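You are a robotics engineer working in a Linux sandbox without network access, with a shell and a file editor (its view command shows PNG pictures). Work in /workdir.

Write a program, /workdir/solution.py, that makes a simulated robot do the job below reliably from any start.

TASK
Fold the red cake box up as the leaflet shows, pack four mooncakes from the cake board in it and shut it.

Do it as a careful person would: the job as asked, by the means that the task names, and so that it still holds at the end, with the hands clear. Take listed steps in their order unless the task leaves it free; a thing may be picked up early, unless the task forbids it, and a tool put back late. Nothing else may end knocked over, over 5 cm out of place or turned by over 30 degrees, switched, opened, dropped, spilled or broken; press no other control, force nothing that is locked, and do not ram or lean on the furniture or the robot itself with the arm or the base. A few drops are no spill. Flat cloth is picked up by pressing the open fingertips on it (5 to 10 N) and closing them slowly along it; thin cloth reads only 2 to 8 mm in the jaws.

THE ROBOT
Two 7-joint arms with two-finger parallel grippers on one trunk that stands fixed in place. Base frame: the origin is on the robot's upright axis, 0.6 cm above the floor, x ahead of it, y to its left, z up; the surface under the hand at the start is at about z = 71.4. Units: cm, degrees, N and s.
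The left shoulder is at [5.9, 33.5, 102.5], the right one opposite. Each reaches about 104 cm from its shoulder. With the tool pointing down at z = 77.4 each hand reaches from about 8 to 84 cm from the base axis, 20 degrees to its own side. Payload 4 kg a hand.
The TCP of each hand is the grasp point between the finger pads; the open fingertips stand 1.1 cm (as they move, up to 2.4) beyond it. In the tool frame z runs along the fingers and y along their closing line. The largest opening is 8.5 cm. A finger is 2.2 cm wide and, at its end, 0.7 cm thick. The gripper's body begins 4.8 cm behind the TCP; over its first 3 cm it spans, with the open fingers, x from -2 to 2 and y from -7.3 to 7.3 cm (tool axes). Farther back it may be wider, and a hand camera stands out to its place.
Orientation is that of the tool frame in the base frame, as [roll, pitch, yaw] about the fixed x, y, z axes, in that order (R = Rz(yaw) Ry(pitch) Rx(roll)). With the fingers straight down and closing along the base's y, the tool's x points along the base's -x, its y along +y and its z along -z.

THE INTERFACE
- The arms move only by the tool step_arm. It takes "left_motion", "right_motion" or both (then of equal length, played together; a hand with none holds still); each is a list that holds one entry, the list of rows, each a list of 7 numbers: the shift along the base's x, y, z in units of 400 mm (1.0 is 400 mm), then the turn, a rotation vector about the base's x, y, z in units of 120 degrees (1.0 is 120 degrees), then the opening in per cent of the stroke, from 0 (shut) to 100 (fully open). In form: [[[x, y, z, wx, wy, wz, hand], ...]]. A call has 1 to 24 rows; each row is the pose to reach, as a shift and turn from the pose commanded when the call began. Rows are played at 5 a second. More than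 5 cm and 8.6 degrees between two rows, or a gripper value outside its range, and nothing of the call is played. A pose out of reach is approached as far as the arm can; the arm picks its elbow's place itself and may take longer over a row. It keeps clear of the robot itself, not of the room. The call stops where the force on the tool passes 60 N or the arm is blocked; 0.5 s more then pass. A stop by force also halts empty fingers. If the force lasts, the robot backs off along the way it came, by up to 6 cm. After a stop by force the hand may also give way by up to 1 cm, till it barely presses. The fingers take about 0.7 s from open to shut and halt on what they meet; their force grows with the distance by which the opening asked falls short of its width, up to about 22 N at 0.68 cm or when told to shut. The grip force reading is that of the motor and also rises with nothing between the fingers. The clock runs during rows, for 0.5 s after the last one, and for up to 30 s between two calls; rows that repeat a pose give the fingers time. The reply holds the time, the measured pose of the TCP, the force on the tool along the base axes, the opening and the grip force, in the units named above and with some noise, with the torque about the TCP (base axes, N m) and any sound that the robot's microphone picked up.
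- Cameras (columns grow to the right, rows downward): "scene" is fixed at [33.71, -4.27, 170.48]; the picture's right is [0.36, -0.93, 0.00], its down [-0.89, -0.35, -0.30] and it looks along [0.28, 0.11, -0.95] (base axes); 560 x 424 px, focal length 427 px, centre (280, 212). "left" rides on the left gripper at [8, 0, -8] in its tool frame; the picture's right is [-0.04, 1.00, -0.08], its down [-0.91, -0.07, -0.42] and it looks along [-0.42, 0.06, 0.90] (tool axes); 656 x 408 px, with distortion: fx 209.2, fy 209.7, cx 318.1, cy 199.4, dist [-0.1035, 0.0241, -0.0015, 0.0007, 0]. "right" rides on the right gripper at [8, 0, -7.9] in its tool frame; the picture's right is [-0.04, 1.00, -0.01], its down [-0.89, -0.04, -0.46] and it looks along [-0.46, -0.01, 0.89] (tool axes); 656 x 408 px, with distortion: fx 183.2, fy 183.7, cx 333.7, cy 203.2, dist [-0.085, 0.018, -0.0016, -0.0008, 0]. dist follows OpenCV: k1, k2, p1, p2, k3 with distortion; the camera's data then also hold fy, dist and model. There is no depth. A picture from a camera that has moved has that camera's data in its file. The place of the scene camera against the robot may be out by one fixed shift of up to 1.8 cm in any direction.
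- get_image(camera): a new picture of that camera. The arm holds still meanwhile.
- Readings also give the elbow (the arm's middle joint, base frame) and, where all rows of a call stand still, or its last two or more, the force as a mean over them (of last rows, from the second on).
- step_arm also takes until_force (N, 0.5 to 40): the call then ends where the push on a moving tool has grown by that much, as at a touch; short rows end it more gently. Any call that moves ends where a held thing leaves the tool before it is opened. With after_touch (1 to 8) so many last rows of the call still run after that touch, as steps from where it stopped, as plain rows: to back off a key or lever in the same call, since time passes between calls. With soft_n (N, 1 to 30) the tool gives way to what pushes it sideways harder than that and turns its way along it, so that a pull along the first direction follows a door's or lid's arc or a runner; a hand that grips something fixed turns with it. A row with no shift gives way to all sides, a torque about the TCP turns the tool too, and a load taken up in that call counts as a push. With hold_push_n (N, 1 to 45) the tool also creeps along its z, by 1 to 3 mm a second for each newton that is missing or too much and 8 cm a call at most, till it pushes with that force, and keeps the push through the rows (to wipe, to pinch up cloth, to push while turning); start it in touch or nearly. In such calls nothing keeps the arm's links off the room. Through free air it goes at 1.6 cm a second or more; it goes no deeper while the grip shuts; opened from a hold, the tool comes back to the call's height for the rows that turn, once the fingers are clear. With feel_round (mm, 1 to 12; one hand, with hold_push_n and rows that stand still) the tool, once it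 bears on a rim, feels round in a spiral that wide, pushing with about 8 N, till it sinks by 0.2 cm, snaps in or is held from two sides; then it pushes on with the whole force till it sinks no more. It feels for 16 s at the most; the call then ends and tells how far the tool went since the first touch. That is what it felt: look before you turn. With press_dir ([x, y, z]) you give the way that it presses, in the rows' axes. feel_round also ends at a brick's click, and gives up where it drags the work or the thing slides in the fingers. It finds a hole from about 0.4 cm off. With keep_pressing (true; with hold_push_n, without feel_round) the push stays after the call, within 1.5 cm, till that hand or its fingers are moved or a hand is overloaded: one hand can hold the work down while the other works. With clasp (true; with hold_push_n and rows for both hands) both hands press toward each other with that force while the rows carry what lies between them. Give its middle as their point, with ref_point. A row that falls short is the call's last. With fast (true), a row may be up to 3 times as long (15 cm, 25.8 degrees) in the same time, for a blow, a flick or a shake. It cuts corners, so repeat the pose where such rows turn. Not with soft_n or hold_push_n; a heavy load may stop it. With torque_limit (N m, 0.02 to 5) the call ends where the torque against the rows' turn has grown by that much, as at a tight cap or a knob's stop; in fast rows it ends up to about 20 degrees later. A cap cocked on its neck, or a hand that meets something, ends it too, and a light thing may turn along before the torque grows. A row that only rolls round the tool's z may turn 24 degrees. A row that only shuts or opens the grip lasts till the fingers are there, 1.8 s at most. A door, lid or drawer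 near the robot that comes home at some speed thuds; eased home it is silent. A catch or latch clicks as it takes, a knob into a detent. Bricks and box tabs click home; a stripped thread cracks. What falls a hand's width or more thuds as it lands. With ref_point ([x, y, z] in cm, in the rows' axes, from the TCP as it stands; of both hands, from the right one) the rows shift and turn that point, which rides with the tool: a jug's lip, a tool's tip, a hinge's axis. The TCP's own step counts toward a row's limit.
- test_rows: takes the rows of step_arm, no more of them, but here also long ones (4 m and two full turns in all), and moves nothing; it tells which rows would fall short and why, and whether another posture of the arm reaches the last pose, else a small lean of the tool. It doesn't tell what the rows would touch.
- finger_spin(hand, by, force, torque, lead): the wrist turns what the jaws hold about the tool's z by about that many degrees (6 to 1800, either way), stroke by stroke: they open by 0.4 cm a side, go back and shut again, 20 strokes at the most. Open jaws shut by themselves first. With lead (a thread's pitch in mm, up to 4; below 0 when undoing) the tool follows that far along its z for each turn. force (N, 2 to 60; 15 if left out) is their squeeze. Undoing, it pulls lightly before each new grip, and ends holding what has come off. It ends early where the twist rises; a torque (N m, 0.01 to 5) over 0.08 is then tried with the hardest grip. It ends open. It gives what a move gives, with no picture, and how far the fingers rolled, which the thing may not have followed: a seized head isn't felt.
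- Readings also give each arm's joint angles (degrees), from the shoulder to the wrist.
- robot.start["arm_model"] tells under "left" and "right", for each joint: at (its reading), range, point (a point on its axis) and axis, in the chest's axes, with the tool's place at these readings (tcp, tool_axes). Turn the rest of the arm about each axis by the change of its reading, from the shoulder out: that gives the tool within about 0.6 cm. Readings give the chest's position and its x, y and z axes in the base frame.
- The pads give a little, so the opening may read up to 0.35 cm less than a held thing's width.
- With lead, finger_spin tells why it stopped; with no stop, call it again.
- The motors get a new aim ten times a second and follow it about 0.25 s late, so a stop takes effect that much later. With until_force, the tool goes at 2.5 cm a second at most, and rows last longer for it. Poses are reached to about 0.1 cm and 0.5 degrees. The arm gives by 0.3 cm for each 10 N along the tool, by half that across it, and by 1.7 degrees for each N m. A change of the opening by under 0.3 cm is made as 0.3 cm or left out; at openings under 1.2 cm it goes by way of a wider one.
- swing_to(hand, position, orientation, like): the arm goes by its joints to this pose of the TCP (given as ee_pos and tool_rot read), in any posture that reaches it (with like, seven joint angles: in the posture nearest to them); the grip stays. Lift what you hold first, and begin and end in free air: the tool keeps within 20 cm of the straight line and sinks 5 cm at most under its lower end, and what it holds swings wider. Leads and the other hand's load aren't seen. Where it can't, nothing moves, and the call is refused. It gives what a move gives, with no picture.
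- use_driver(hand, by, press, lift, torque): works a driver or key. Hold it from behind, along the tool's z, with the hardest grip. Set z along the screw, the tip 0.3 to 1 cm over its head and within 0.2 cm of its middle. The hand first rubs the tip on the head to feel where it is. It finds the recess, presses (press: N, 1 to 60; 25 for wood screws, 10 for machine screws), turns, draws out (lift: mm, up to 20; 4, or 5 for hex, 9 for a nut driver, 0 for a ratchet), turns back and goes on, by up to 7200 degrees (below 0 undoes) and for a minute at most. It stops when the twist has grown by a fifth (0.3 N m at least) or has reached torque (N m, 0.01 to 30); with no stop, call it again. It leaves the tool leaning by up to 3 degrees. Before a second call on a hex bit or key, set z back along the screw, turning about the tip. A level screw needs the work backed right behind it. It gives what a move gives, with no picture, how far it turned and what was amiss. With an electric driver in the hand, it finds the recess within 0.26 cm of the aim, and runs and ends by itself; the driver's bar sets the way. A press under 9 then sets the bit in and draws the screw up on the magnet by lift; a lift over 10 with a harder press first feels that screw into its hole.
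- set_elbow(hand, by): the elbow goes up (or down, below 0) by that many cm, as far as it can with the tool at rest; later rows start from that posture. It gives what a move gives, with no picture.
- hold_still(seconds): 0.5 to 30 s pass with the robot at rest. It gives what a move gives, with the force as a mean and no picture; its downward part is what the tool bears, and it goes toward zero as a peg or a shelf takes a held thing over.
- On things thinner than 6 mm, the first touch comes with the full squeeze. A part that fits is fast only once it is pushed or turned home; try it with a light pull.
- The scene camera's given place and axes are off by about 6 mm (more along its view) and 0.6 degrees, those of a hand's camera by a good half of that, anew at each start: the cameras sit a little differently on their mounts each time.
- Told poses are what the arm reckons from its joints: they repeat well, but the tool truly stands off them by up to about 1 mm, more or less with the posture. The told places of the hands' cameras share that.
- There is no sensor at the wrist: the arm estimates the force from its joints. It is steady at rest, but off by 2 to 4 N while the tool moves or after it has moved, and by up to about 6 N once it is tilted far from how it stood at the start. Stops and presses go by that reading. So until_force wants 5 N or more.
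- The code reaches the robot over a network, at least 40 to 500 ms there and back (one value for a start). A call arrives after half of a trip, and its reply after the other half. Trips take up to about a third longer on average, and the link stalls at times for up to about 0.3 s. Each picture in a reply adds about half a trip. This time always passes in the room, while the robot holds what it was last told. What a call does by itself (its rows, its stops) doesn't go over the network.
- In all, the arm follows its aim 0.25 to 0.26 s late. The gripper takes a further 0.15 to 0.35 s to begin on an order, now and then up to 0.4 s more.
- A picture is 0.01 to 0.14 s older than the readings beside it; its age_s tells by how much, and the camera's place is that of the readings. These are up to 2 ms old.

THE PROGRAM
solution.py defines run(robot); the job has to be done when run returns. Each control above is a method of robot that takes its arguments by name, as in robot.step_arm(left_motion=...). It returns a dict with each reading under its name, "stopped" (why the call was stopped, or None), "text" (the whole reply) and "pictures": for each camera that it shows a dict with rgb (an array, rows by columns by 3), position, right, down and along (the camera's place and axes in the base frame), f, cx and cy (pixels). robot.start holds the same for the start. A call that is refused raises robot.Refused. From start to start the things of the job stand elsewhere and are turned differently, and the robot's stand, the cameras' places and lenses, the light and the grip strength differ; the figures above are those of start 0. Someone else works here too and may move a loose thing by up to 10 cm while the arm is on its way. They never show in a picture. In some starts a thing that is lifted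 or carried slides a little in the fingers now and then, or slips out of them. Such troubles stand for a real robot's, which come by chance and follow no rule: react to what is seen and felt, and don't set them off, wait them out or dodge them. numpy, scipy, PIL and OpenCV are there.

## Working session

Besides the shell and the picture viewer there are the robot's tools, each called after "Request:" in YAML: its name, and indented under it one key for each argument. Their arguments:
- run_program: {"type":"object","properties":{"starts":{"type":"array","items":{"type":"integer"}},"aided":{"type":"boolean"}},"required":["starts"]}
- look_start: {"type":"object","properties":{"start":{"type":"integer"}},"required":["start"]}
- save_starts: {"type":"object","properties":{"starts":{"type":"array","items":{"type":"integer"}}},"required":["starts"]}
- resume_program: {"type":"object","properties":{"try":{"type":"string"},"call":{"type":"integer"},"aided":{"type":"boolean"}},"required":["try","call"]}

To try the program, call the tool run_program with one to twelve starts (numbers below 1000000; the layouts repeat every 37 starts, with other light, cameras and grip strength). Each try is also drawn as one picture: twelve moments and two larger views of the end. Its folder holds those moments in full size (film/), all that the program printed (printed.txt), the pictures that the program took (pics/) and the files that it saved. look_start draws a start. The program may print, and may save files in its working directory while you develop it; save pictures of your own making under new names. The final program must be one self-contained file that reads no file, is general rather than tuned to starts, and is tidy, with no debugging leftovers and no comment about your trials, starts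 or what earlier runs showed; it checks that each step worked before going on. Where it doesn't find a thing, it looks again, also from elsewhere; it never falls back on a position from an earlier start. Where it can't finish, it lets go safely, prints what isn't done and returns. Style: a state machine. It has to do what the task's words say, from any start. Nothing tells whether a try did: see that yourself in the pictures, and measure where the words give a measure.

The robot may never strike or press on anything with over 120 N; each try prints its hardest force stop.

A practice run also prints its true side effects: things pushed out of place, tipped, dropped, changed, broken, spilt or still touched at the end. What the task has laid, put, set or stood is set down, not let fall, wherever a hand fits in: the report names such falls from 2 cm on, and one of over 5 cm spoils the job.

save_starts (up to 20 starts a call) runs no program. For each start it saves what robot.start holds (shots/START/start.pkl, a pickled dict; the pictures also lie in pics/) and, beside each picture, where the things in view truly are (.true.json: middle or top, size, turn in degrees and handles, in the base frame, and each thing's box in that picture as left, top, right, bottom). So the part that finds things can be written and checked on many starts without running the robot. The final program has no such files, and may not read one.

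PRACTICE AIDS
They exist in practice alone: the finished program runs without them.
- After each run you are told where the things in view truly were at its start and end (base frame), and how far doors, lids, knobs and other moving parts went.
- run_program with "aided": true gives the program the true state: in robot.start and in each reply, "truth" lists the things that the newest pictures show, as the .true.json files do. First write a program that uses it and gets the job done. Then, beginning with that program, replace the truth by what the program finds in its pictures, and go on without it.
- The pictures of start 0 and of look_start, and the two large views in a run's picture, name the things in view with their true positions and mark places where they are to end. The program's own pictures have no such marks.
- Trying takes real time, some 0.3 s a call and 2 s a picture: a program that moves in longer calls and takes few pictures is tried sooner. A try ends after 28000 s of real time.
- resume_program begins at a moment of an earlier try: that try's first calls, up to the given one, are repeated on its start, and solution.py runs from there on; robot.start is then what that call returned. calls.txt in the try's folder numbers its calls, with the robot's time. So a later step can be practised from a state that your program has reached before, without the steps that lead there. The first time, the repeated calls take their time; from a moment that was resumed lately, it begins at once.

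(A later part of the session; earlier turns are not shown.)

```bash
cd /workdir && cat src/p5_job.py
```

```text
# ----------------------------------------------------------------------------------- the job

TABLE_GUESS = 71.4
TRIES = 4
AGAIN, DONE = 'again', 'done'
LOCKED = {'front': 90, 'rim': 87, 'inner': 93, 'left side': 91, 'right side': 91,
          'left front ear': 90, 'right front ear': 90}


def require(condition, complaint):
    if not condition:
        raise Setback(complaint)


def behind_panel(radius, angle):
    """The point on the outer face of a panel, folded up by angle, at radius from its hinge."""
    return (0, CARD / 2) + radius * polar(angle) - CARD / 2 * polar(angle + 90)


def out_of_the_way(hand, away):
    """The rotation of a hand that holds the box down and leans away from the work."""
    camera_side = max(np.cross(Z, away), np.cross(away, Z), key=lambda v: v @ heading(180 - 65 * SIGN[hand]))
    return leaning(upright(camera_side), away, 25)


class Workplace:
    """What all the states share: the arms, the cameras, the box as last seen, and common moves."""

    def __init__(self, robot):
        self.robot = robot
        self.arms = Arms(robot)
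        self.mounts = {hand: np.zeros(6) for hand in OTHER}
        self.red_levels = dict.fromkeys(OTHER, 0.55)
        self.box = None
        self.table = None
        self.in_work = {}       # the creases being folded, with the angles that they may have
        self.loose = set()      # the creases that were folded and that nothing holds

    # -- looking

    def view(self, hand):
        view = View(self.robot.get_image(camera=hand)['pictures'][hand], self.mounts[hand])
        view.set_red_level(self.red_levels[hand])
        return view

    def look(self, *hands, folds=None):
        """Find the box anew. folds names creases that were just worked, with angles to try."""
        views = [self.view(hand) for hand in hands]
        folds = folds or {}
        doubts = {**POSE_DOUBT, **dict.fromkeys(sorted(self.loose), 3), **dict.fromkeys(folds, 6)}

        def fitted(box):
            box = refine(views, search_folds(views, box, folds), doubts)[0]
            return np.mean([view.agreement(box) for view in views]), box

        quality, box = fitted(self.box)
        if quality < 0.9:
            other_quality, other = fitted(search_pose(views[0], self.box, 13, 32, 1))
            if other_quality > quality:
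                quality, box = other_quality, other
        require(quality > 0.5, 'the box does not look as it should')
        self.box = box
        return box

    def inspect(self, expected=()):
        """Look at the box and the creases in work from both sides, with the hands off it."""
        self.box = self.box.changed(expected)
        self.stand_by(LEFT, RIGHT)
        self.look(LEFT, RIGHT, folds=self.in_work)
        self.loose |= set(self.in_work)
        return self.box

    # -- moving

    def park(self, hand):
        y = -24 if hand == RIGHT else np.clip(self.box['y'] + 30, 36, 54)
        self.arms.travel(hand, Pose(vec(46, y, TABLE_GUESS + 26), upright(-X)))

    def stand_by(self, *hands):
        """Bring hands to their waiting places, above and beside the box."""
        for hand in hands:
            spot = self.box.origin + (-1, -SIGN[hand] * 20, 17)
            self.arms.travel(hand, self.arms.reaching(hand, spot, upright(-X)))

    def outward(self, hand):
        return SIGN[hand] * self.box.ex

    def approach(self, hand, target):
        """Bring a hand to the pose target() by the box, while the other hand watches the box."""
        for _ in range(TRIES):
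            self.stand_by(OTHER[hand])
            self.arms.travel(hand, target())
            before = self.box.pose
            if np.all(abs(self.look(OTHER[hand]).pose - before) < (1.5, 1.5, 5)):
                return self.box
        raise Setback('the box does not stay in its place')

    def hold(self, hand, spot, rotation, press, side=0):
        """Pin the box to the table: press the fingertips on a spot, aiming press cm under it."""
        def above(height):
            return self.arms.reaching(hand, self.box.point(*spot) + height * Z, self.box.axes @ slant, side)

        slant = self.box.axes.T @ rotation
        self.approach(hand, lambda: above(12 - spot[2]))
        self.arms.travel(hand, above(11 - spot[2]), above(0.7), step=1.5)
        self.arms.move(hand, above(-press), step=0.6)
        require(self.arms.give(hand)[2] > press - 0.5, 'the box is not under the fingers')
        return self.look(OTHER[hand])

    def hold_floor(self, hand, spot, away):
        return self.hold(hand, (*spot, CARD), out_of_the_way(hand, away), 1.8)

    def lift_off(self, hand):
        aim = self.arms.aim[hand]
        self.arms.move(hand, aim.shifted(2.4 * Z), step=0.8)
        clear = self.arms.reaching(hand, vec(*aim.tip[:2], self.box['z'] + 12), aim.rotation)
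        self.arms.move(hand, clear._replace(gap=aim.gap), step=2)

    def let_go(self):
        """Draw both hands back along their fingers; the one that pins the box goes last."""
        for hand in sorted(OTHER, key=lambda h: self.arms.give(h)[2]):
            for _ in range(2):
                try:
                    self.draw_back(hand)
                    break
                except OutOfReach:
                    self.arms.raise_elbow(hand)
                except Setback as trouble:
                    print(f'The {hand} hand could not draw back all the way: {trouble}')

    def draw_back(self, hand):
        arms = self.arms
        if arms.aim[hand].gap == 0 and arms.opening(hand) > 0.1:
            arms.grip(hand, 3)
        pose = arms.measured(hand).shifted(0.5 * Z)
        back = pose.tip - 8 * pose.rotation[:, 2]
        clear = [arms.reaching(hand, point, pose.rotation)._replace(gap=pose.gap)
                 for point in (back, vec(*back[:2], max(back[2], TABLE_GUESS + 17)))]
        if pose.tip[2] < TABLE_GUESS + 24:
            arms.move(hand, pose, *clear, step=1)

    def slide_box(self, *needs):
        """Slide the box with the left hand to where the coming work can best be done."""
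        arms = self.arms
        for _ in range(TRIES):
            goal = self.table.best_pose(needs, arms.shoulders)
            now, best = self.table.awkwardness([self.box.pose, goal], needs[0], arms.shoulders)
            if now < best + 2:
                return
            self.park(RIGHT)
            self.drag(goal)
        raise Setback('the box does not follow the hand')

    def drag(self, goal):
        """Pinch a side wall and lead the box by it along a free route."""
        arms = self.arms
        x = -SIDE_X if self.box['left side'] > 60 else SIDE_X

        def over(pose, height, gap=0):
            box = self.box.moved_to(pose)
            return Pose(box.point(x, 0, height), upright(-box.ey), gap)

        self.stand_by(LEFT)
        start = self.look(LEFT).pose
        arms.travel(LEFT, over(start, 10, 3.5), over(start, 1.6, 3.5), step=2)
        arms.move(LEFT, over(start, 1.6), dwell=4)
        require(0.05 < arms.opening(LEFT) < 0.6, 'the wall is not between the fingers')
        route = self.table.route(start, goal)
        arms.move(LEFT, *(over(pose, 1.8) for pose in (start, *route)), step=1.2, dwell=1)
        arms.move(LEFT, over(goal, 1.6), over(goal, 1.6, 3.5), dwell=3)
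        self.lift_off(LEFT)
        self.box = self.box.moved_to(goal)
        self.inspect()


class Survey(Workplace):
    """The states that find the blank and the table and measure how the cameras sit."""

    LOOKOUTS = ((48, 16), (56, 28), (54, 2))

    def find_box(self):
        self.park(RIGHT)
        for x, y in self.LOOKOUTS:
            self.arms.travel(LEFT, Pose(vec(x, y, TABLE_GUESS + 30), upright(-X)))
            view = self.view(LEFT)
            box = find_blank(view, TABLE_GUESS)
            if view.agreement(box) > 0.8:
                self.box, self.red_levels[LEFT] = box, view.red_level
                return
        raise Setback('the flat box is nowhere in sight')

    def feel_table(self):
        """Take the table's height from a touch on the box's floor."""
        arms = self.arms
        spot = Pose(self.box.point(0, 0, CARD), upright(-X))
        arms.travel(LEFT, spot.shifted(10 * Z), spot.shifted(3 * Z))
        touched = arms.move(LEFT, spot.shifted(-2.5 * Z), step=0.25, until_force=8)
        tip = arms.measured(LEFT).tip
        arms.travel(LEFT, spot.shifted(20 * Z))
        require(touched, 'the table is not where it seemed')
        self.box = self.box.changed({'z': tip[2] - CARD})
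        require(np.linalg.norm(self.look(LEFT).origin - tip) < 6, 'the box has been moved')

    def calibrate(self, hand, azimuths):
        """Fit the camera's mount to pictures of the flat blank, taken with the hand turned about."""
        views = []
        for azimuth, (y, height) in zip(azimuths, ((0, 14), (7, 27), (12, 17))):
            spot = self.box.point(0, y, height)
            self.arms.travel(hand, self.arms.reaching(hand, spot, upright(heading(azimuth))))
            views.append(self.view(hand))
        self.red_levels[hand] = np.median([learn_red_level(view, self.box) for view in views])
        for view in views:
            view.set_red_level(self.red_levels[hand])
        box, mount = refine(views, self.box, POSE_DOUBT, np.zeros(6))
        if min(view.agreement(box) for view in views) < 0.8:
            self.box = find_blank(views[-1], box['z']).changed({'z': box['z']})
            raise Setback('the box has been moved')
        self.box, self.mounts[hand] = box, mount
        return views

    def map_table(self):
        self.park(RIGHT)
        views = self.calibrate(LEFT, (180, 340, 260))
        self.park(LEFT)
        views += [self.view(LEFT), *self.calibrate(RIGHT, (20, 100, 180))]
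        self.table = TableMap(views, self.box)
        self.stand_by(RIGHT)


class Tray(Workplace):
    """The states that fold the tray: the leaflet's pictures 2 to 5.

    A crease springs back to about two thirds of its fold, so each is folded well past its end.
    """

    def prise_up(self, hand, hinge, outward, width, rotation, top, pull):
        """Raise a panel that lies flat: press on its cut edge and carry that up by friction."""
        arms, holder = self.arms, OTHER[hand]
        side = -np.sign(rotation[:, 0] @ outward)

        def at(u, z):
            return arms.reaching(hand, hinge + u * outward + z * Z, rotation, side)

        def corner():
            return arms.measured(hand).tip - FINGER_HALF * outward - hinge

        arms.travel(hand, at(width + 0.8, 9), at(width + 0.8, 1), step=3)
        arms.move(hand, at(width + 0.8, -0.25), step=0.5)
        hinge = hinge + corner()[2] * Z
        arms.move(hand, at(width + 0.8, -0.1), at(width, -0.1), step=0.5)
        pinned = arms.aim[holder]
        arms.move_both({hand: at(width - 1.7, -0.1), holder: pinned.shifted(pull * outward)}, 5)
        pivot = vec(corner() @ outward - width, CARD / 2)

        def arc(angle):
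            push = min(angle / 4, 4) * polar(angle + 90) - np.interp(angle, [30, 50], [21, 16]) * polar(angle)
            return at(*(pivot + width * polar(angle) - CARD / 2 * polar(angle + 90) + push * (0.08, 0.05)))

        arms.move(hand, *map(arc, range(0, top + 1, 4)), step=0.5, dwell=4)
        arms.move_both({hand: at(width + 1, width * polar(top)[1]), holder: pinned}, 5)
        arms.move(hand, at(width + 1.2, 0.3), step=1)

    def fold_first_side(self):
        """Fold the side that is the easier to get at as the blank lies."""
        box, table, shoulders = self.box, self.table, self.arms.shoulders

        def difficulty(option):
            side, away = option
            worker, holder = box.origin + 14 * self.outward(side), box.origin + 14 * away
            stretch = [np.linalg.norm((p - shoulders[h])[:2]) - REACH for h, p in ((LEFT, worker), (RIGHT, holder))]
            wanting = [*stretch, 1 - table.depth(worker[:2]), 4 - table.room(worker[None, :2])[0]]
            return (np.maximum(wanting, 0) ** 2).sum() + (holder - worker)[1] / 2 + 12 * away @ self.outward(side)

        side, away = min(((side, turn(Z, swing) @ -self.outward(side))
                          for side in OTHER for swing in range(-40, 41, 10)), key=difficulty)
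        self.fold_side(side, LEFT, away)

    def fold_second_side(self):
        side = min(OTHER, key=lambda s: self.box[s + ' side'])
        self.fold_side(side, side, -self.outward(side))

    def fold_side(self, side, hand, away):
        arms, name = self.arms, side + ' side'
        self.in_work = {name: range(0, 91, 10), side + ' front ear': (-25, 0), side + ' back ear': (-25, 0)}
        box = self.hold_floor(OTHER[hand], (0, 0), away)
        outward = self.outward(side)
        hinge = box.origin + SIDE_X * outward

        def at(u, z, lean=0):
            return arms.reaching(hand, hinge + u * outward + z * Z, leaning(upright(-outward), outward, lean), 1)

        def arc(angle):
            return at(*behind_panel(3.6, angle), np.interp(angle, [50, 95], [0, 20]))

        if box[name] < 12:
            self.prise_up(hand, hinge, outward, 4.35, upright(-outward), 48, 0.5)
        else:
            arms.travel(hand, at(5.6, 9), at(5.6, 0.4), step=2)
        arms.move(hand, at(4, 0.3), *map(arc, np.linspace(15, 162, 24)), step=0.7)
        arms.wait(4)
        arms.move(hand, *map(arc, (125, 100, 80, 65)), at(7, 9), step=1.5)
        self.lift_off(OTHER[hand])
        require(self.inspect({name: 90})[name] > 72, f'the {name} is not up')

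    def fold_ear(self, hand, end):
        arms, name, wall = self.arms, f'{hand} {end} ear', hand + ' side'
        sign = 1 if end == 'back' else -1
        self.in_work = {name: range(-30, 91, 15), wall: range(60, 91, 10)}
        box = self.hold_floor(OTHER[hand], (0, -4 * sign), -self.outward(hand))

        def at(u, v, z):
            """The finger's middle, 1.5 cm up from its tip, u outside the wall and v beyond its end."""
            point = box.point(SIGN[hand] * (SIDE_X + u), sign * (EAR_Y + v), z)
            rotation = arms.in_reach(hand, point, upright(-box.ey), box.ex)
            return Pose(point + 1.5 * rotation[:, 2], rotation)

        def arc(angle, z=2.7):
            return at(*(3.9 * polar(90 + angle) + 1.3 * polar(angle)), z)

        arms.travel(hand, arc(-60, 8.5))
        arms.travel(hand, arc(-60), step=1.5)
        arms.move(hand, *map(arc, range(-48, 161, 8)))
        arms.wait(3)
        arms.move(hand, *map(arc, (135, 110, 90, 70, 60)), arc(60, 8.5), at(3.8, -4, 8.5))
        arms.move(hand, at(3.8, -4, 4), at(1.15, -4, 4), step=1, dwell=3)
        arms.move(hand, at(3.8, -4, 4), at(6, -4, 10), step=1.5)
        self.lift_off(OTHER[hand])
        box = self.inspect({name: 90, wall: 90})
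        require(box[name] > 55 and box[wall] > 75, f'the {name} is not folded in')

    def hold_for_front(self):
        return self.hold_floor(LEFT, (0, 2), unit(self.box.ey - self.box.ex))

    def fold_front(self):
        """Curl the front's three creases, then push the front wall upright."""
        arms = self.arms
        self.in_work = {'front': range(0, 71, 10), 'inner': range(0, 61, 15)}
        box = self.hold_for_front()

        def at(u, z, lean=0):
            rotation = leaning(upright(-box.ey), -box.ey, lean)
            return arms.reaching(RIGHT, box.point(0, -END_Y - u, z), rotation, -1, box.ey)

        def curl(angle):
            point = (0, 0.1) + WALL * polar(angle) + 0.7 * polar(2 * angle) + 2.7 * polar(3 * angle + 12)
            return at(*point, min(20, angle * 1.5))

        def push(angle):
            return at(*(3.4 * polar(angle)), np.interp(angle, [15, 30, 55, 85], [20, 30, 25, 0]))

        arms.travel(RIGHT, at(10, 12).shifted(14 * box.ex))
        if box['front'] + box['inner'] < 15:
            self.prise_up(RIGHT, box.point(0, -12.9, 0), -box.ey, 4.2, upright(-box.ey), 56, 0.9)
        else:
            arms.travel(RIGHT, at(10, 10), at(10, 0.4), step=2)
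        arms.move(RIGHT, at(8.5, 0.3), *map(curl, range(0, 41, 2)), step=0.7)
        arms.wait(2)
        arms.move(RIGHT, curl(30), curl(20), at(9, 3, 10), at(8, 0.6, 10), step=1)
        arms.move(RIGHT, at(6, 0.7, 15), at(4.7, 0.8, 18), *map(push, range(18, 99, 8)), step=0.7)
        arms.wait(3)
        arms.move(RIGHT, at(4, 3), at(6, 5), at(6, 12), at(6, 14).shifted(14 * box.ex))
        self.lift_off(LEFT)
        require(self.inspect({'front': 45, 'rim': 3, 'inner': 45})['front'] > 33, 'the front wall is not up')

    def roll_inner_wall(self):
        """Draw the inner wall over the ears, pinch it upright and press on it till its tabs click."""
        arms = self.arms
        self.in_work = {'front': range(40, 91, 10), 'rim': (3, 30, 87), 'inner': (45, 70, 93)}
        box = self.hold_for_front()
        clicks = arms.clicks

        def at(y, z, gap=3, lean=20):
            """The inner finger's pad at y, z."""
            rotation = leaning(leaning(upright(-box.ex), box.ex, 22), -box.ey, lean)
            return Pose(box.point(2.5, y, z + 0.3) - rotation[:, 1] * gap / 2, rotation, gap)

        def on_rim(z, x=-4):
            return Pose(box.point(x, -7.7, z), leaning(upright(box.ey), -box.ex, 42))

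        arms.travel(RIGHT, at(-14.5, 14).shifted(12 * box.ex), at(-14.5, 11))
        arms.move(RIGHT, at(-14.5, 5.8), step=1.5)
        arms.move(RIGHT, at(-11, 6.5), at(-8.5, 6.6), at(-7, 6.3), at(-6, 5.7), at(-5.6, 5), step=1)
        for place in ((-5.5, 4.2, 3.2), (-5.7, 3.4, 2.85, 14), (-6.1, 2.7, 2.4, 7), (-6.6, 2.2, 1.85, 0),
                      (-7, 1.8, 1.4, 0), (-7.35, 1.5, 0.9, 0)):
            arms.move(RIGHT, at(*place), step=0.3, dwell=2)
            require(arms.give(RIGHT)[2] < 1.6, 'the inner wall jams')
        self.lift_off(LEFT)
        arms.travel(LEFT, on_rim(11, -7), on_rim(6), step=2)
        for z in (4, 3.2, 2.4):
            arms.move(LEFT, on_rim(z), step=0.4, dwell=2)
            if arms.clicks >= clicks + 2:
                break
        arms.move(RIGHT, at(-6.3, 1.8, 3, 0), dwell=4)
        arms.move(RIGHT, at(-6.3, 9, 3, 0).shifted(3 * box.ex), at(-6.3, 14, 3, 0).shifted(12 * box.ex), step=3)
        self.lift_off(LEFT)
        box = self.inspect(LOCKED)
        require(box['front'] > 80, 'the inner wall has not locked')
        self.box = box.changed(LOCKED)
        self.loose -= set(LOCKED)
```

```bash
cd /workdir && cat src/p0_base.py src/p1_vision.py
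```

```text
"""Fold the red cake box as its leaflet shows, pack four mooncakes in it and shut it.

The job is a state machine (class Job). Each state looks, acts and looks again; it names the
next state only when the pictures show that its step has worked. The box is followed by fitting
a hinged model of its panels to its red outline in the hand cameras' pictures.

Units are cm, degrees and N. The box frame has its origin on the table under the middle of the
box's floor, with x to the right, y toward the lid and z up.
"""
import collections
import itertools
import re
from functools import partial

import cv2
import numpy as np
from scipy import ndimage, optimize, sparse
from scipy.sparse import csgraph
from scipy.spatial.transform import Rotation

X, Y, Z = np.eye(3)
LEFT, RIGHT = 'left', 'right'
OTHER = {LEFT: RIGHT, RIGHT: LEFT}
SIGN = {LEFT: -1, RIGHT: 1}


class Setback(Exception):
    """A step did not work; it may be tried again."""


# ---------------------------------------------------------------------------------- geometry

def vec(*values):
    return np.array(values, float)


def unit(v):
    return v / np.linalg.norm(v, axis=-1, keepdims=True)


def polar(angle):
    return vec(np.cos(np.radians(angle)), np.sin(np.radians(angle)))


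def turn(axis, angle):
    return Rotation.from_rotvec(unit(axis) * np.radians(angle)).as_matrix()


def wrap(angle):
    return (angle + 180) % 360 - 180


def placed(points, poses):
    """Points (n, 2) of the box frame on the table (m, n, 2), for poses (m, 3) of x, y, yaw."""
    poses = np.atleast_2d(poses)
    cos, sin = polar(poses[:, 2])[:, :, None]
    x, y = np.asarray(points, float).T[:2]
    return np.stack([poses[:, :1] + cos * x - sin * y, poses[:, 1:2] + sin * x + cos * y], -1)


def lattice(*axes):
    return np.stack(np.meshgrid(*axes, indexing='ij'), -1).astype(float)


def along_outline(corners, spacing):
    """Evenly spaced points on a polygon's edges, with the direction of the edge at each."""
    corners = np.asarray(corners, float)
    points, directions = [], []
    for a, b in zip(corners, np.roll(corners, -1, 0)):
        count = max(1, round(np.linalg.norm(b - a) / spacing))
        points += [a + (b - a) * (i + 0.5) / count for i in range(count)]
        directions += [unit(b - a)] * count
    return np.array(points), np.array(directions)


# ----------------------------------------------------------------------------- the box model

CARD = 0.3
WALL = 4.3
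SIDE_X, END_Y, EAR_Y, WING_X = 7.65, 8.15, 7.83, 7.22
LID = 15.3


def cut_pattern():
    """The panels as they lie flat: name -> (parent, point on hinge, hinge axis, corners)."""
    def both_sides(*half):
        return [*half, *[(-x, y) for x, y in reversed(half)]]

    lid_y = END_Y + WALL
    flap_y = lid_y + LID
    panels = {
        'floor': (None, (0, 0), X, both_sides((SIDE_X, -END_Y), (SIDE_X, END_Y))),
        'front': ('floor', (0, -END_Y), -X, both_sides((7.75, -12.47), (7.75, -END_Y))),
        'rim': ('front', (0, -12.47), -X, both_sides((7.75, -13.16), (7.75, -12.47))),
        'inner': ('rim', (0, -13.16), -X, both_sides(
            (2.4, -17.1), (2.6, -17.4), (5.9, -17.4), (6.1, -17.1), (7.1, -17.1), (7.4, -13.16))),
        'back': ('floor', (0, END_Y), X, both_sides((7.75, END_Y), (7.75, lid_y))),
        'lid': ('back', (0, lid_y), X, both_sides((7.3, lid_y), (7.3, flap_y))),
        'flap': ('lid', (0, flap_y), X, both_sides((6.7, flap_y), (5.6, 31.2))),
    }
    for side, s in SIGN.items():
        def part(parent, hinge, axis, *corners):
            return parent, (s * hinge[0], hinge[1]), axis, [(s * x, y) for x, y in corners]

        wall = side + ' side'
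        panels[wall] = part('floor', (SIDE_X, 0), -s * Y,
                            (SIDE_X, -EAR_Y), (12, -EAR_Y), (12, EAR_Y), (SIDE_X, EAR_Y))
        panels[side + ' front ear'] = part(wall, (0, -EAR_Y), -X, (8, -EAR_Y), (11.8, -EAR_Y),
                                           (11.8, -12.2), (10.9, -13.25), (8, -13.25))
        panels[side + ' back ear'] = part(wall, (0, EAR_Y), X, (8, EAR_Y), (11.8, EAR_Y),
                                          (11.8, 11.7), (10.9, 12.75), (8, 12.75))
        panels[side + ' wing'] = part('lid', (WING_X, 0), -s * Y, (WING_X, 13.1), (9.4, 14.6),
                                      (10.65, 17), (10.65, 25.7), (WING_X, 27.1))
    return panels


PANELS = cut_pattern()
RIMS = {name: along_outline(panel[3], 0.8) for name, panel in PANELS.items()}


class Box:
    """Where the box stands (x, y, z of the table, yaw) and how far each crease is folded."""

    def __init__(self, **state):
        self.state = {**dict.fromkeys(PANELS, 0.0), **state}
        self.pose = vec(self['x'], self['y'], self['yaw'])
        self.origin = vec(self['x'], self['y'], self['z'])
        self.axes = turn(Z, self['yaw'])
        self.ex, self.ey = self.axes.T[:2]

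    def __getitem__(self, key):
        return self.state[key]

    def changed(self, changes):
        return Box(**{**self.state, **dict(changes)})

    def moved_to(self, pose):
        return self.changed(zip(('x', 'y', 'yaw'), pose))

    def point(self, x, y, z):
        return self.origin + self.axes @ (x, y, z)

    def panel_frames(self):
        """For each panel the rotation and shift that take it from the flat pattern to its place."""
        frames = {None: (self.axes, self.point(0, 0, CARD / 2))}
        folds = Rotation.from_rotvec([p[2] * np.radians(self[n]) for n, p in PANELS.items()])
        for (name, (parent, hinge, _, _)), fold in zip(PANELS.items(), folds.as_matrix()):
            rotation, shift = frames[parent]
            pivot = vec(*hinge, 0)
            frames[name] = rotation @ fold, shift + rotation @ (pivot - fold @ pivot)
        return frames

    def rims(self, eye):
        """Points round that face of each panel which the eye sees, and the edges' directions."""
        frames = self.panel_frames()
        points, directions = [], []
        for name, (flat, along) in RIMS.items():
            rotation, shift = frames[name]
            normal = rotation[:, 2] * np.sign(rotation[:, 2] @ (eye - shift))
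            points.append(flat @ rotation.T[:2] + shift + normal * CARD / 2)
            directions.append(along @ rotation.T[:2])
        return points, directions


# ------------------------------------------------------------------------------------ vision

class View:
    """A hand camera's picture. mount is the camera's shift and turn against its told place."""

    def __init__(self, picture, mount):
        self.rgb = np.asarray(picture['rgb'], np.float32)
        self.told = vec(*picture['position']), vec(*(picture[k] for k in ('right', 'down', 'along')))
        self.focal = vec(picture['f'], picture['fy'])
        self.centre = vec(picture['cx'], picture['cy'])
        self.dist = vec(*picture['dist'])
        self.set_mount(mount)
        red, green, blue = np.log(cv2.GaussianBlur(self.rgb, (0, 0), 0.7) + 6).transpose(2, 0, 1)
        self.chroma = np.stack([red - green, blue - green], -1)
        self.redness = self.chroma @ np.float32([1, 0.25])
        self.dark = np.maximum(red, green) < np.percentile(red, 80) - 0.85
        self.set_red_level(0.65)

    def set_mount(self, mount):
        position, axes = self.told
        self.eye = position + mount[:3] @ axes
        self.axes = Rotation.from_rotvec(np.radians(mount[3:])).as_matrix() @ axes

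    def set_red_level(self, level):
        """Score each pixel: 1 for the box's red, 0 for a gripper's black, -1 for all else."""
        self.red_level = level
        self.score = np.where(self.redness > level, 1, np.where(self.dark, 0, -1)).astype(np.float32)

    def project(self, points):
        local = (points - self.eye) @ self.axes.T
        x, y = np.moveaxis(local[..., :2] / np.maximum(local[..., 2:], 0.5), -1, 0).clip(-3, 3)
        k1, k2, p1, p2, k3 = self.dist
        r2 = x * x + y * y
        gain = 1 + r2 * (k1 + r2 * (k2 + r2 * k3))
        bent = [x * gain + 2 * p1 * x * y + p2 * (r2 + 2 * x * x),
                y * gain + 2 * p2 * x * y + p1 * (r2 + 2 * y * y)]
        return np.stack(bent, -1) * self.focal + self.centre

    def aimed_at(self, height):
        """Where the camera's axis comes down to this height."""
        return self.eye + self.axes[2] * (height - self.eye[2]) / self.axes[2, 2]

    def colours(self, image, points, outside=np.nan):
        """What an image of several channels holds where these points of the room appear."""
        pixels = self.project(points)
        return np.stack([sample(c, pixels, outside) for c in np.moveaxis(image, -1, 0)], -1)

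    def silhouette(self, box):
        mask = np.zeros(self.score.shape, np.uint8)
        for rim in box.rims(self.eye)[0]:
            cv2.fillPoly(mask, [np.round(self.project(rim) * 8).astype(np.int32)], 1, shift=3)
        return mask.astype(np.float32)

    def outline(self, box):
        """The model's rim points that lie on its silhouette: index, pixel and outward normal."""
        points, directions = map(np.vstack, box.rims(self.eye))
        pixels = self.project(points)
        normals = unit(self.project(points + 0.05 * directions) - pixels + 1e-9)[:, ::-1] * (1, -1)
        steps = vec(-8, -2.5, 2.5, 8)[:, None, None]
        covered = sample(self.silhouette(box), pixels + steps * normals, np.nan)
        step = covered[:2].mean(0) - covered[2:].mean(0)
        index = np.flatnonzero(abs(step) > 0.8)
        return index, pixels[index], normals[index] * np.sign(step[index, None])

    def match_edges(self, box, span):
        """Pair the model's outline with the nearest red edges, up to span pixels away.

        Gives index, edge pixel and normal of each pair, and how many points lie in plain sight.
        """
        index, pixels, normals = self.outline(box)
        steps = np.arange(-span - 3, span + 4.0)
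        lines = pixels[:, None] + steps[:, None] * normals[:, None]
        over = sample(self.redness, lines, np.nan) - self.red_level
        dark = sample(self.dark.astype(np.float32), lines, 1) > 0.5
        crossing = ((over[:, :-5] > 0) & (over[:, 2:-3] > 0) & (over[:, 3:-2] <= 0)
                    & (over[:, 5:] <= 0) & ~dark[:, 5:])
        at = np.where(crossing, abs(steps[2:-3] + 0.5), np.inf).argmin(1) + 2
        rows = np.flatnonzero(crossing.any(1))
        inner, outer = over[rows, at[rows]], over[rows, at[rows] + 1]
        offset = steps[at[rows]] + inner / (inner - outer)
        in_sight = np.count_nonzero(~dark[:, span + 6] | crossing.any(1))
        return index[rows], pixels[rows] + offset[:, None] * normals[rows], normals[rows], in_sight

    def misfit(self, box, match):
        index, edges, normals, _ = match
        pixels = self.project(np.vstack(box.rims(self.eye)[0])[index])
        return ((pixels - edges) * normals).sum(1)

    def agreement(self, box):
        """The share of the model's visible outline that lies on a red edge of the picture."""
        match = self.match_edges(box, 4)
        return np.count_nonzero(abs(self.misfit(box, match)) < 3) / max(match[3], 25)


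def sample(image, pixels, outside=0.0, order=1):
    return ndimage.map_coordinates(image, [pixels[..., 1], pixels[..., 0]], order=order, cval=outside)


def search_pose(view, box, shift, twist, step):
    """Try poses within shift and twist of the box's; keep the one that best covers the red."""
    rims, directions = box.rims(view.eye)
    inside = np.vstack([(0.6 * rim + 0.4 * rim.mean(0))[::5] for rim in rims])
    points = np.vstack(rims)[::2]
    across = unit(np.cross(np.vstack(directions)[::2], points - view.eye)) * step
    beside = np.vstack([points + across, points - across])
    beside = beside[sample(view.silhouette(box), view.project(beside), 1) == 0]
    local = (np.vstack([inside, beside]) - box.origin) @ box.axes
    weights = np.r_[np.ones(len(inside)), -np.ones(len(beside))]
    shifts = np.arange(-shift, shift + 0.01, step)
    best, best_score = box.pose, -np.inf
    for yaw in np.arange(-twist, twist + 0.01, 4 * step):
        poses = box.pose + lattice(shifts, shifts, [yaw]).reshape(-1, 3)
        heights = np.broadcast_to(local[:, 2:] + box['z'], (len(poses), len(local), 1))
        pixels = view.project(np.concatenate([placed(local, poses), heights], -1))
        scores = sample(view.score, pixels, order=0) @ weights
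        if scores.max() > best_score:
            best, best_score = poses[scores.argmax()], scores.max()
    return box.moved_to(best)


def search_folds(views, box, ranges):
    """Try the fold angles in ranges (crease -> angles); keep those that best cover the red."""
    def merit(angles):
        surprise = sum(abs(angle - box[name]) for name, angle in zip(ranges, angles))
        guess = box.changed(zip(ranges, angles))
        return sum((view.silhouette(guess) * view.score).sum() for view in views) - 2 * surprise

    return box.changed(zip(ranges, max(itertools.product(*ranges.values()), key=merit)))


def refine(views, box, doubts, mount=None, spans=(14, 8, 4, 3)):
    """Fit the values named in doubts (name -> how far off it may be) to the red edges.

    With a mount given, the camera's mount is fitted too. Gives the box and the mount.
    """
    prior = vec(*(box[name] for name in doubts))
    sigma = vec(*doubts.values())
    if mount is not None:
        prior, sigma = np.r_[prior, mount], np.r_[sigma, np.full(6, 0.5)]

    def unpack(offsets):
        values = prior + offsets * sigma
        if mount is not None:
            for view in views:
                view.set_mount(values[len(doubts):])
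        return box.changed(zip(doubts, values))

    def residuals(offsets, matches):
        guess = unpack(offsets)
        return np.concatenate([v.misfit(guess, m) for v, m in zip(views, matches)])

    offsets = np.zeros(len(prior))
    for span in spans:
        matches = [view.match_edges(unpack(offsets), span) for view in views]
        errors = residuals(offsets, matches)
        slopes = np.array([residuals(offsets + 1e-3 * d, matches) - errors
                           for d in np.eye(len(prior))]) * 1e3
        step = np.zeros(len(prior))
        for scale in np.geomspace(span, span / 4, 6):
            weighted = slopes / (1 + ((errors + step @ slopes) / scale) ** 2) / (3 * span)
            step = -np.linalg.solve(weighted @ slopes.T + np.eye(len(prior)), weighted @ errors + offsets)
        offsets += step
    return unpack(offsets), (prior + offsets * sigma)[len(doubts):]


POSE_DOUBT = {'x': 3, 'y': 3, 'yaw': 10}


def learn_red_level(view, box):
    """The redness that parts the flat blank from the table round it."""
    mask = view.silhouette(box) > 0
    card = ndimage.binary_erosion(mask, iterations=5) & ~view.dark
    table = ndimage.binary_dilation(mask, iterations=20) & ~mask & ~view.dark
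    if not (card.any() and table.any()):
        return view.red_level
    return (np.median(view.redness[card]) + np.median(view.redness[table])) / 2


def find_blank(view, table_z):
    """Search the whole table under this camera for the flat blank."""
    lit = view.redness[~view.dark]
    view.set_red_level((np.median(lit) + np.percentile(lit, 97)) / 2)
    middle = view.aimed_at(table_z)
    across = np.degrees(np.arctan2(view.axes[0, 1], view.axes[0, 0])) + 90
    box = search_pose(view, Box(x=middle[0], y=middle[1], z=table_z, yaw=across), 34, 180, 2)
    box = search_pose(view, box, 2, 8, 1)
    view.set_red_level(learn_red_level(view, box))
    box = refine([view], box, {**POSE_DOUBT, 'z': 2})[0]
    return box.changed({'yaw': wrap(box['yaw'] + 90) - 90})
```

```bash
cd /workdir && cat src/p2_table.py src/p3_arms.py
```

```text
# --------------------------------------------------------------------------------- the table

# What a stretch of the work asks of the box's place, as points of the box frame: where there
# must be table underneath, where it must be bare, and where each arm's wrist has to get to.
Needs = collections.namedtuple('Needs', 'support room wrists')
FOR_WALLS = Needs([(-14, -4), (14, -4), (0, -10)],
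                  [(17, -14), (18, -7), (18, 0), (18, 7), (17, 14), (-18, 0)],
                  {LEFT: [(-8, 13)], RIGHT: [(8, 13)]})
FOR_FRONT = Needs([(0, -20.5), (-8, -9), (8, -9)], [(13, -10), (11, -19)], {LEFT: [(-10, 12)], RIGHT: [(0, -8)]})
FOR_LID = Needs([(-8, -11), (8, -11)],
                [(15, 0), (18, 10), (22, 16), (22, 22), (16, 26), (-16, 26), (-26, 25)],
                {LEFT: [(-15, 20)], RIGHT: [(15, 20)]})
FOR_PACKING = Needs([(-8, -11), (8, -11)], [(14, -4), (14, 4), (-26, 24)], {LEFT: [(-15, 20)], RIGHT: [(-8, 6)]})
BLANK_OUTLINE = along_outline([(7.5, -17.4), (12, -13), (12, 12), (10.7, 26), (5.6, 31.2), (-5.6, 31.2),
                               (-10.7, 26), (-12, 12), (-12, -13), (-7.5, -17.4)], 2.5)[0]
FOOTPRINT = np.vstack([BLANK_OUTLINE, lattice([-5, 5], np.arange(-9, 25, 8)).reshape(-1, 2)])


class TableMap:
    """The room that the table offers, in cells of 1 cm: its bare top and its front edge."""

    CORNER = vec(5, -55)
    CELLS = lattice(np.arange(120), np.arange(145)) + CORNER

    def __init__(self, views, box):
        points = np.dstack([self.CELLS, np.full(self.CELLS.shape[:2], box['z'])])
        blank = self.paint([placed(BLANK_OUTLINE, box.pose)[0]])
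        away = ndimage.distance_transform_edt(~blank)
        votes = np.zeros(blank.shape)
        for view in views:
            colour = view.colours(np.dstack([view.chroma, view.score]), points)
            chroma, seen = colour[..., :2], abs(colour[..., 2]) > 0.5
            ring = seen & (away > 1) & (away < 6)
            if ring.sum() > 50:
                wood = np.median(chroma[ring], 0) / (np.median(chroma[ring], 0) ** 2).sum()
                wooden = (chroma @ wood > 0.65) & (abs(chroma @ (wood[::-1] * (1, -1))) < 0.3)
                votes += seen * np.where(wooden, 1, -0.9)
        labels, _ = ndimage.label(ndimage.binary_opening((votes > 0) | (away <= 1), iterations=3))
        bare = labels == np.median(labels[blank])
        self.edge = self.front_edge(bare, votes < 0)
        free = ndimage.binary_opening(bare | (self.depth(self.CELLS) < 3), iterations=5)
        self.clearance = ndimage.distance_transform_edt(free) - ndimage.distance_transform_edt(~free)

    def paint(self, polygons):
        mask = np.zeros(self.CELLS.shape[:2], np.uint8)
        for polygon in polygons:
            cv2.fillPoly(mask, [np.round(polygon - self.CORNER).astype(np.int32)[:, ::-1]], 1)
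        return mask > 0

    def front_edge(self, bare, other):
        """The straight line (normal and distance) along which the bare top is seen to begin."""
        rows, columns = bare.argmax(0), np.arange(bare.shape[1])
        starts = np.column_stack([rows, columns])[(rows > 2) & other[rows - 2, columns]] + self.CORNER
        if len(starts) < 20:
            raise Setback("the table's front edge is not in sight")
        normals = polar(np.arange(-50, 51)).T
        distances = normals @ starts.T
        support = (abs(distances[:, :, None] - distances[:, None]) < 0.8).sum(2)
        i, j = np.unravel_index(support.argmax(), support.shape)
        return normals[i], distances[i, j]

    def depth(self, points):
        """How far points lie behind the table's front edge."""
        return points @ self.edge[0] - self.edge[1]

    def room(self, points):
        """How far points lie from anything that stands on or beside the table."""
        return sample(self.clearance, (points - self.CORNER)[..., ::-1])

    def crowding(self, points, poses):
        return (np.maximum(2.5 - self.room(placed(points, poses)), 0) ** 2).sum(1)

    def awkwardness(self, poses, needs, shoulders):
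        """How badly each pose of the box suits these needs."""
        poses = np.atleast_2d(poses)
        cost = (((poses - (48, 10, -88)) / (14, 20, 12)) ** 2).sum(1) + np.maximum(46 - poses[:, 0], 0) ** 2
        cost += 10 * (np.maximum(-self.depth(placed(needs.support, poses)), 0) ** 2).sum(1)
        cost += 4 * (self.crowding(needs.room, poses) + self.crowding(FOOTPRINT, poses))
        for hand, wrists in needs.wrists.items():
            distance = np.linalg.norm(placed(wrists, poses) - shoulders[hand][:2], axis=-1)
            cost += (np.maximum(distance - REACH + 2, 0) ** 2).sum(1) / 20
        return cost

    def best_pose(self, needs, shoulders):
        """The pose that suits the first of the needs, and the later ones as far as it can."""
        poses = lattice(np.arange(40, 75), np.arange(-4, 36), np.arange(-110, -54, 3)).reshape(-1, 3)
        first, *later = (self.awkwardness(poses, n, shoulders) for n in needs)
        return poses[np.argmin(first + sum(np.minimum(c, c.min() + 4) for c in later))]

    def route(self, start, goal):
        """Poses by which the box slides from start to goal, on the table and clear of things."""
        cell = vec(2, 2, 5)
        low, high = np.minimum(start, goal) - 8 * cell, np.maximum(start, goal) + 8 * cell
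        grid = lattice(*map(np.arange, low, high, cell))
        poses = grid.reshape(-1, 3)
        toll = (1 + 3 * self.crowding(FOOTPRINT, poses)
                + np.maximum(-self.depth(placed(BLANK_OUTLINE, poses)), 0).mean(1) / 2
                + 3 * np.maximum(10 - self.depth(poses[:, :2]), 0) ** 2
                + np.maximum(abs(poses[:, 0] - 54) - 16, 0) ** 2)
        nodes = np.arange(len(poses)).reshape(grid.shape[:3])
        steps = lattice(*[(-1, 0, 1)] * 3).reshape(-1, 3).astype(int)
        heads = np.array([np.roll(nodes, step, (0, 1, 2))[1:-1, 1:-1, 1:-1].ravel() for step in steps])
        tails = np.broadcast_to(nodes[1:-1, 1:-1, 1:-1].ravel(), heads.shape)
        lengths = np.linalg.norm(steps, axis=1)[:, None] * toll[heads]
        graph = sparse.csr_matrix((lengths.ravel(), (tails.ravel(), heads.ravel())), (len(poses),) * 2)
        node, last = (np.linalg.norm((poses - p) / cell, axis=1).argmin() for p in (start, goal))
        onward = csgraph.dijkstra(graph, indices=last, return_predecessors=True)[1]
        path = [start]
        while node != last:
            node = onward[node]
            path.append(poses[node])
        return [*ndimage.uniform_filter1d(vec(*path, goal), 3, axis=0)[1:-2], goal]


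# ---------------------------------------------------------------------------------- the arms

NEAR, REACH = 26, 70.5  # how near to the shoulder and how far from it the wrist may come
HAND_LENGTH = 31.0      # from the wrist to the TCP
FINGER_HALF = 1.1       # half the width of a finger
STROKE = 8.5


class Pose(collections.namedtuple('Pose', 'tip rotation gap', defaults=[0.0])):
    """A hand's pose, told by the point between its fingertips, and its opening."""

    @staticmethod
    def finger_length(gap):
        """How far the fingertips stand beyond the TCP; the fingers swing on links."""
        return np.sqrt(5.749 ** 2 - (gap / 2 - 0.55) ** 2) - 3.27

    @classmethod
    def by_corner(cls, point, rotation, side, gap=0.0):
        """The pose that has the fingertips' edge on the tool's +x or -x side at point."""
        return cls(point - side * FINGER_HALF * rotation[:, 0], rotation, gap)

    @property
    def tcp(self):
        return self.tip - self.rotation[:, 2] * self.finger_length(self.gap)

    def shifted(self, by):
        return self._replace(tip=self.tip + by)

    def opened(self, gap):
        """The same TCP with another opening."""
        return Pose(self.tcp + self.rotation[:, 2] * self.finger_length(gap), self.rotation, gap)


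def upright(camera_side):
    """The tool pointing down, with its camera to that side."""
    return np.column_stack([camera_side, np.cross(-Z, camera_side), -Z])


def leaning(rotation, toward, angle):
    return turn(np.cross(Z, toward), angle) @ rotation


def heading(angle):
    return vec(*polar(angle), 0)


class Slipped(Setback):
    """What was carried has left the fingers."""


class OutOfReach(Setback):
    """An arm fell short of a pose."""


class Arms:
    """Moves the hands through poses and keeps track of what each was last told."""

    LEAST_AZIMUTH = {LEFT: 135, RIGHT: -135}

    def __init__(self, robot):
        self.robot = robot
        self.reply = start = robot.start
        self.clicks = 0
        self.aim = {h: Pose(None, None, min(start[h + '_finger_gap'], STROKE)) for h in OTHER}
        self.aim = {h: self.measured(h) for h in OTHER}
        self.shoulders = {h: start['chest position'] + start['arm_model'][h]['point'][1] @ vec(*start['chest axes'])
                          for h in OTHER}

    def measured(self, hand):
        rotation = Rotation.from_euler('xyz', self.reply[hand + '_tool_rot'], degrees=True).as_matrix()
        gap = self.aim[hand].gap
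        return Pose(self.reply[hand + '_ee_pos'] + rotation[:, 2] * Pose.finger_length(gap), rotation, gap)

    def give(self, hand):
        """How far the hand is pushed off its aim; it gives about 1 cm for 20 N."""
        return self.measured(hand).tcp - self.aim[hand].tcp

    def opening(self, hand):
        return self.reply[hand + '_finger_gap']

    def strain(self, hand, point, rotation):
        """By how much the wrist would be too far from the shoulder, or too near to it."""
        wrist = point - rotation[:, 2] * (HAND_LENGTH + Pose.finger_length(0))
        distance = np.linalg.norm(wrist - self.shoulders[hand])
        return max(distance - REACH, NEAR - distance, 0)

    def in_reach(self, hand, point, rotation, axis=None):
        """The rotation, turned about axis by no more than the arm needs to reach the point."""
        if axis is None:
            axis = np.cross(Z, point - self.shoulders[hand])
        angles = np.radians(sorted(range(-45, 46), key=abs))
        options = Rotation.from_rotvec(np.outer(angles, unit(axis))).as_matrix() @ rotation
        return min(options, key=lambda r: self.strain(hand, point, r))

    def reaching(self, hand, point, rotation, side=0, axis=None):
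        """A pose within reach that has the fingertips' middle, or an edge of them, at point."""
        return Pose.by_corner(point, self.in_reach(hand, point, rotation, axis), side)

    def rows(self, hand, poses, step=4.0, least=1):
        """Poses from the hand's aim through the given ones, at most step apart."""
        rows, last = [], self.aim[hand]
        for pose in poses:
            start = last.opened(pose.gap)
            twist = Rotation.from_matrix(pose.rotation @ start.rotation.T).as_rotvec()
            way = max(np.linalg.norm(pose.tip - start.tip) / step, np.degrees(np.linalg.norm(twist)) / 8)
            count = max(least, int(np.ceil(way - 1e-6)))
            rows += [Pose(start.tip + (pose.tip - start.tip) * t,
                          Rotation.from_rotvec(twist * t).as_matrix() @ start.rotation, pose.gap)
                     for t in np.arange(1, count + 1) / count]
            last = pose
        return rows

    def encode(self, hand, pose):
        aim = self.aim[hand]
        twist = Rotation.from_matrix(pose.rotation @ aim.rotation.T).as_rotvec(degrees=True)
        return np.r_[(pose.tcp - aim.tcp) / 40, twist / 120, np.clip(pose.gap / STROKE, 0, 1) * 100].tolist()

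    def play(self, paths, carrying=False, **options):
        """Play rows for one hand or both. With until_force, tell whether it ended at a touch."""
        while any(paths.values()):
            count = min(24, max(map(len, paths.values())))
            batch = {h: (rows + rows[-1:] * count)[:count] for h, rows in paths.items() if rows}
            self.reply = self.robot.step_arm(
                **{h + '_motion': [[self.encode(h, row) for row in rows]] for h, rows in batch.items()}, **options)
            self.clicks += self.reply['text'].count('click')
            self.aim.update({h: rows[-1] for h, rows in batch.items()})
            stop = self.reply['stopped']
            if not stop and 'out of reach' not in self.reply['text']:
                paths = {h: rows[count:] for h, rows in paths.items()}
                continue
            row = re.search(r'row (\d+)', stop or '')
            played = int(np.clip(int(row.group(1)), 1, count)) if row else count
            for hand, rows in batch.items():
                self.aim[hand] = rows[played - 1]
                self.aim[hand] = self.measured(hand)
            if stop and 'left the tool' in stop:
                if carrying:
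                    raise Slipped('it slipped out of the fingers')
                paths = {h: self.rows(h, paths[h][played - 1:] or paths[h][-1:]) for h in batch}
            elif stop and 'until_force' in options:
                return True
            else:
                raise Setback(stop) if stop else OutOfReach('a pose is out of reach')
        return False

    def move(self, hand, *poses, step=4.0, dwell=0, **options):
        return self.play({hand: self.rows(hand, poses + poses[-1:] * dwell, step)}, **options)

    def move_both(self, poses, count):
        """Move both hands, each to its pose, in the same rows."""
        self.play({hand: self.rows(hand, [pose], least=count) for hand, pose in poses.items()})

    def travel(self, hand, *poses, step=4.0, **options):
        """Move through free air, turning the wrist the way round that it can go."""
        def azimuth(rotation):
            least = self.LEAST_AZIMUTH[hand]
            return (np.degrees(np.arctan2(rotation[1, 0], rotation[0, 0])) - least) % 360 + least

        start, first = self.aim[hand], poses[0]
        before, after = azimuth(start.rotation), azimuth(first.rotation)
        if abs(after - before) > 140:
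            poses = Pose((start.tip + first.tip) / 2, upright(heading((before + after) / 2)), first.gap), *poses
        for _ in range(2):
            try:
                self.move(hand, *poses, step=step, **options)
            except OutOfReach:
                self.raise_elbow(hand)
                self.move(hand, *poses, step=step, **options)
            if np.linalg.norm(self.give(hand)) < 0.35:
                return
            self.aim[hand] = self.measured(hand)
            poses = poses[-1:]
        raise Setback(f'something is in the way of the {hand} hand')

    def raise_elbow(self, hand):
        self.reply = self.robot.set_elbow(hand=hand, by=25)

    def grip(self, hand, gap, dwell=3):
        self.move(hand, self.aim[hand].opened(gap), dwell=dwell)

    def wait(self, seconds):
        self.reply = self.robot.hold_still(seconds=seconds)
```

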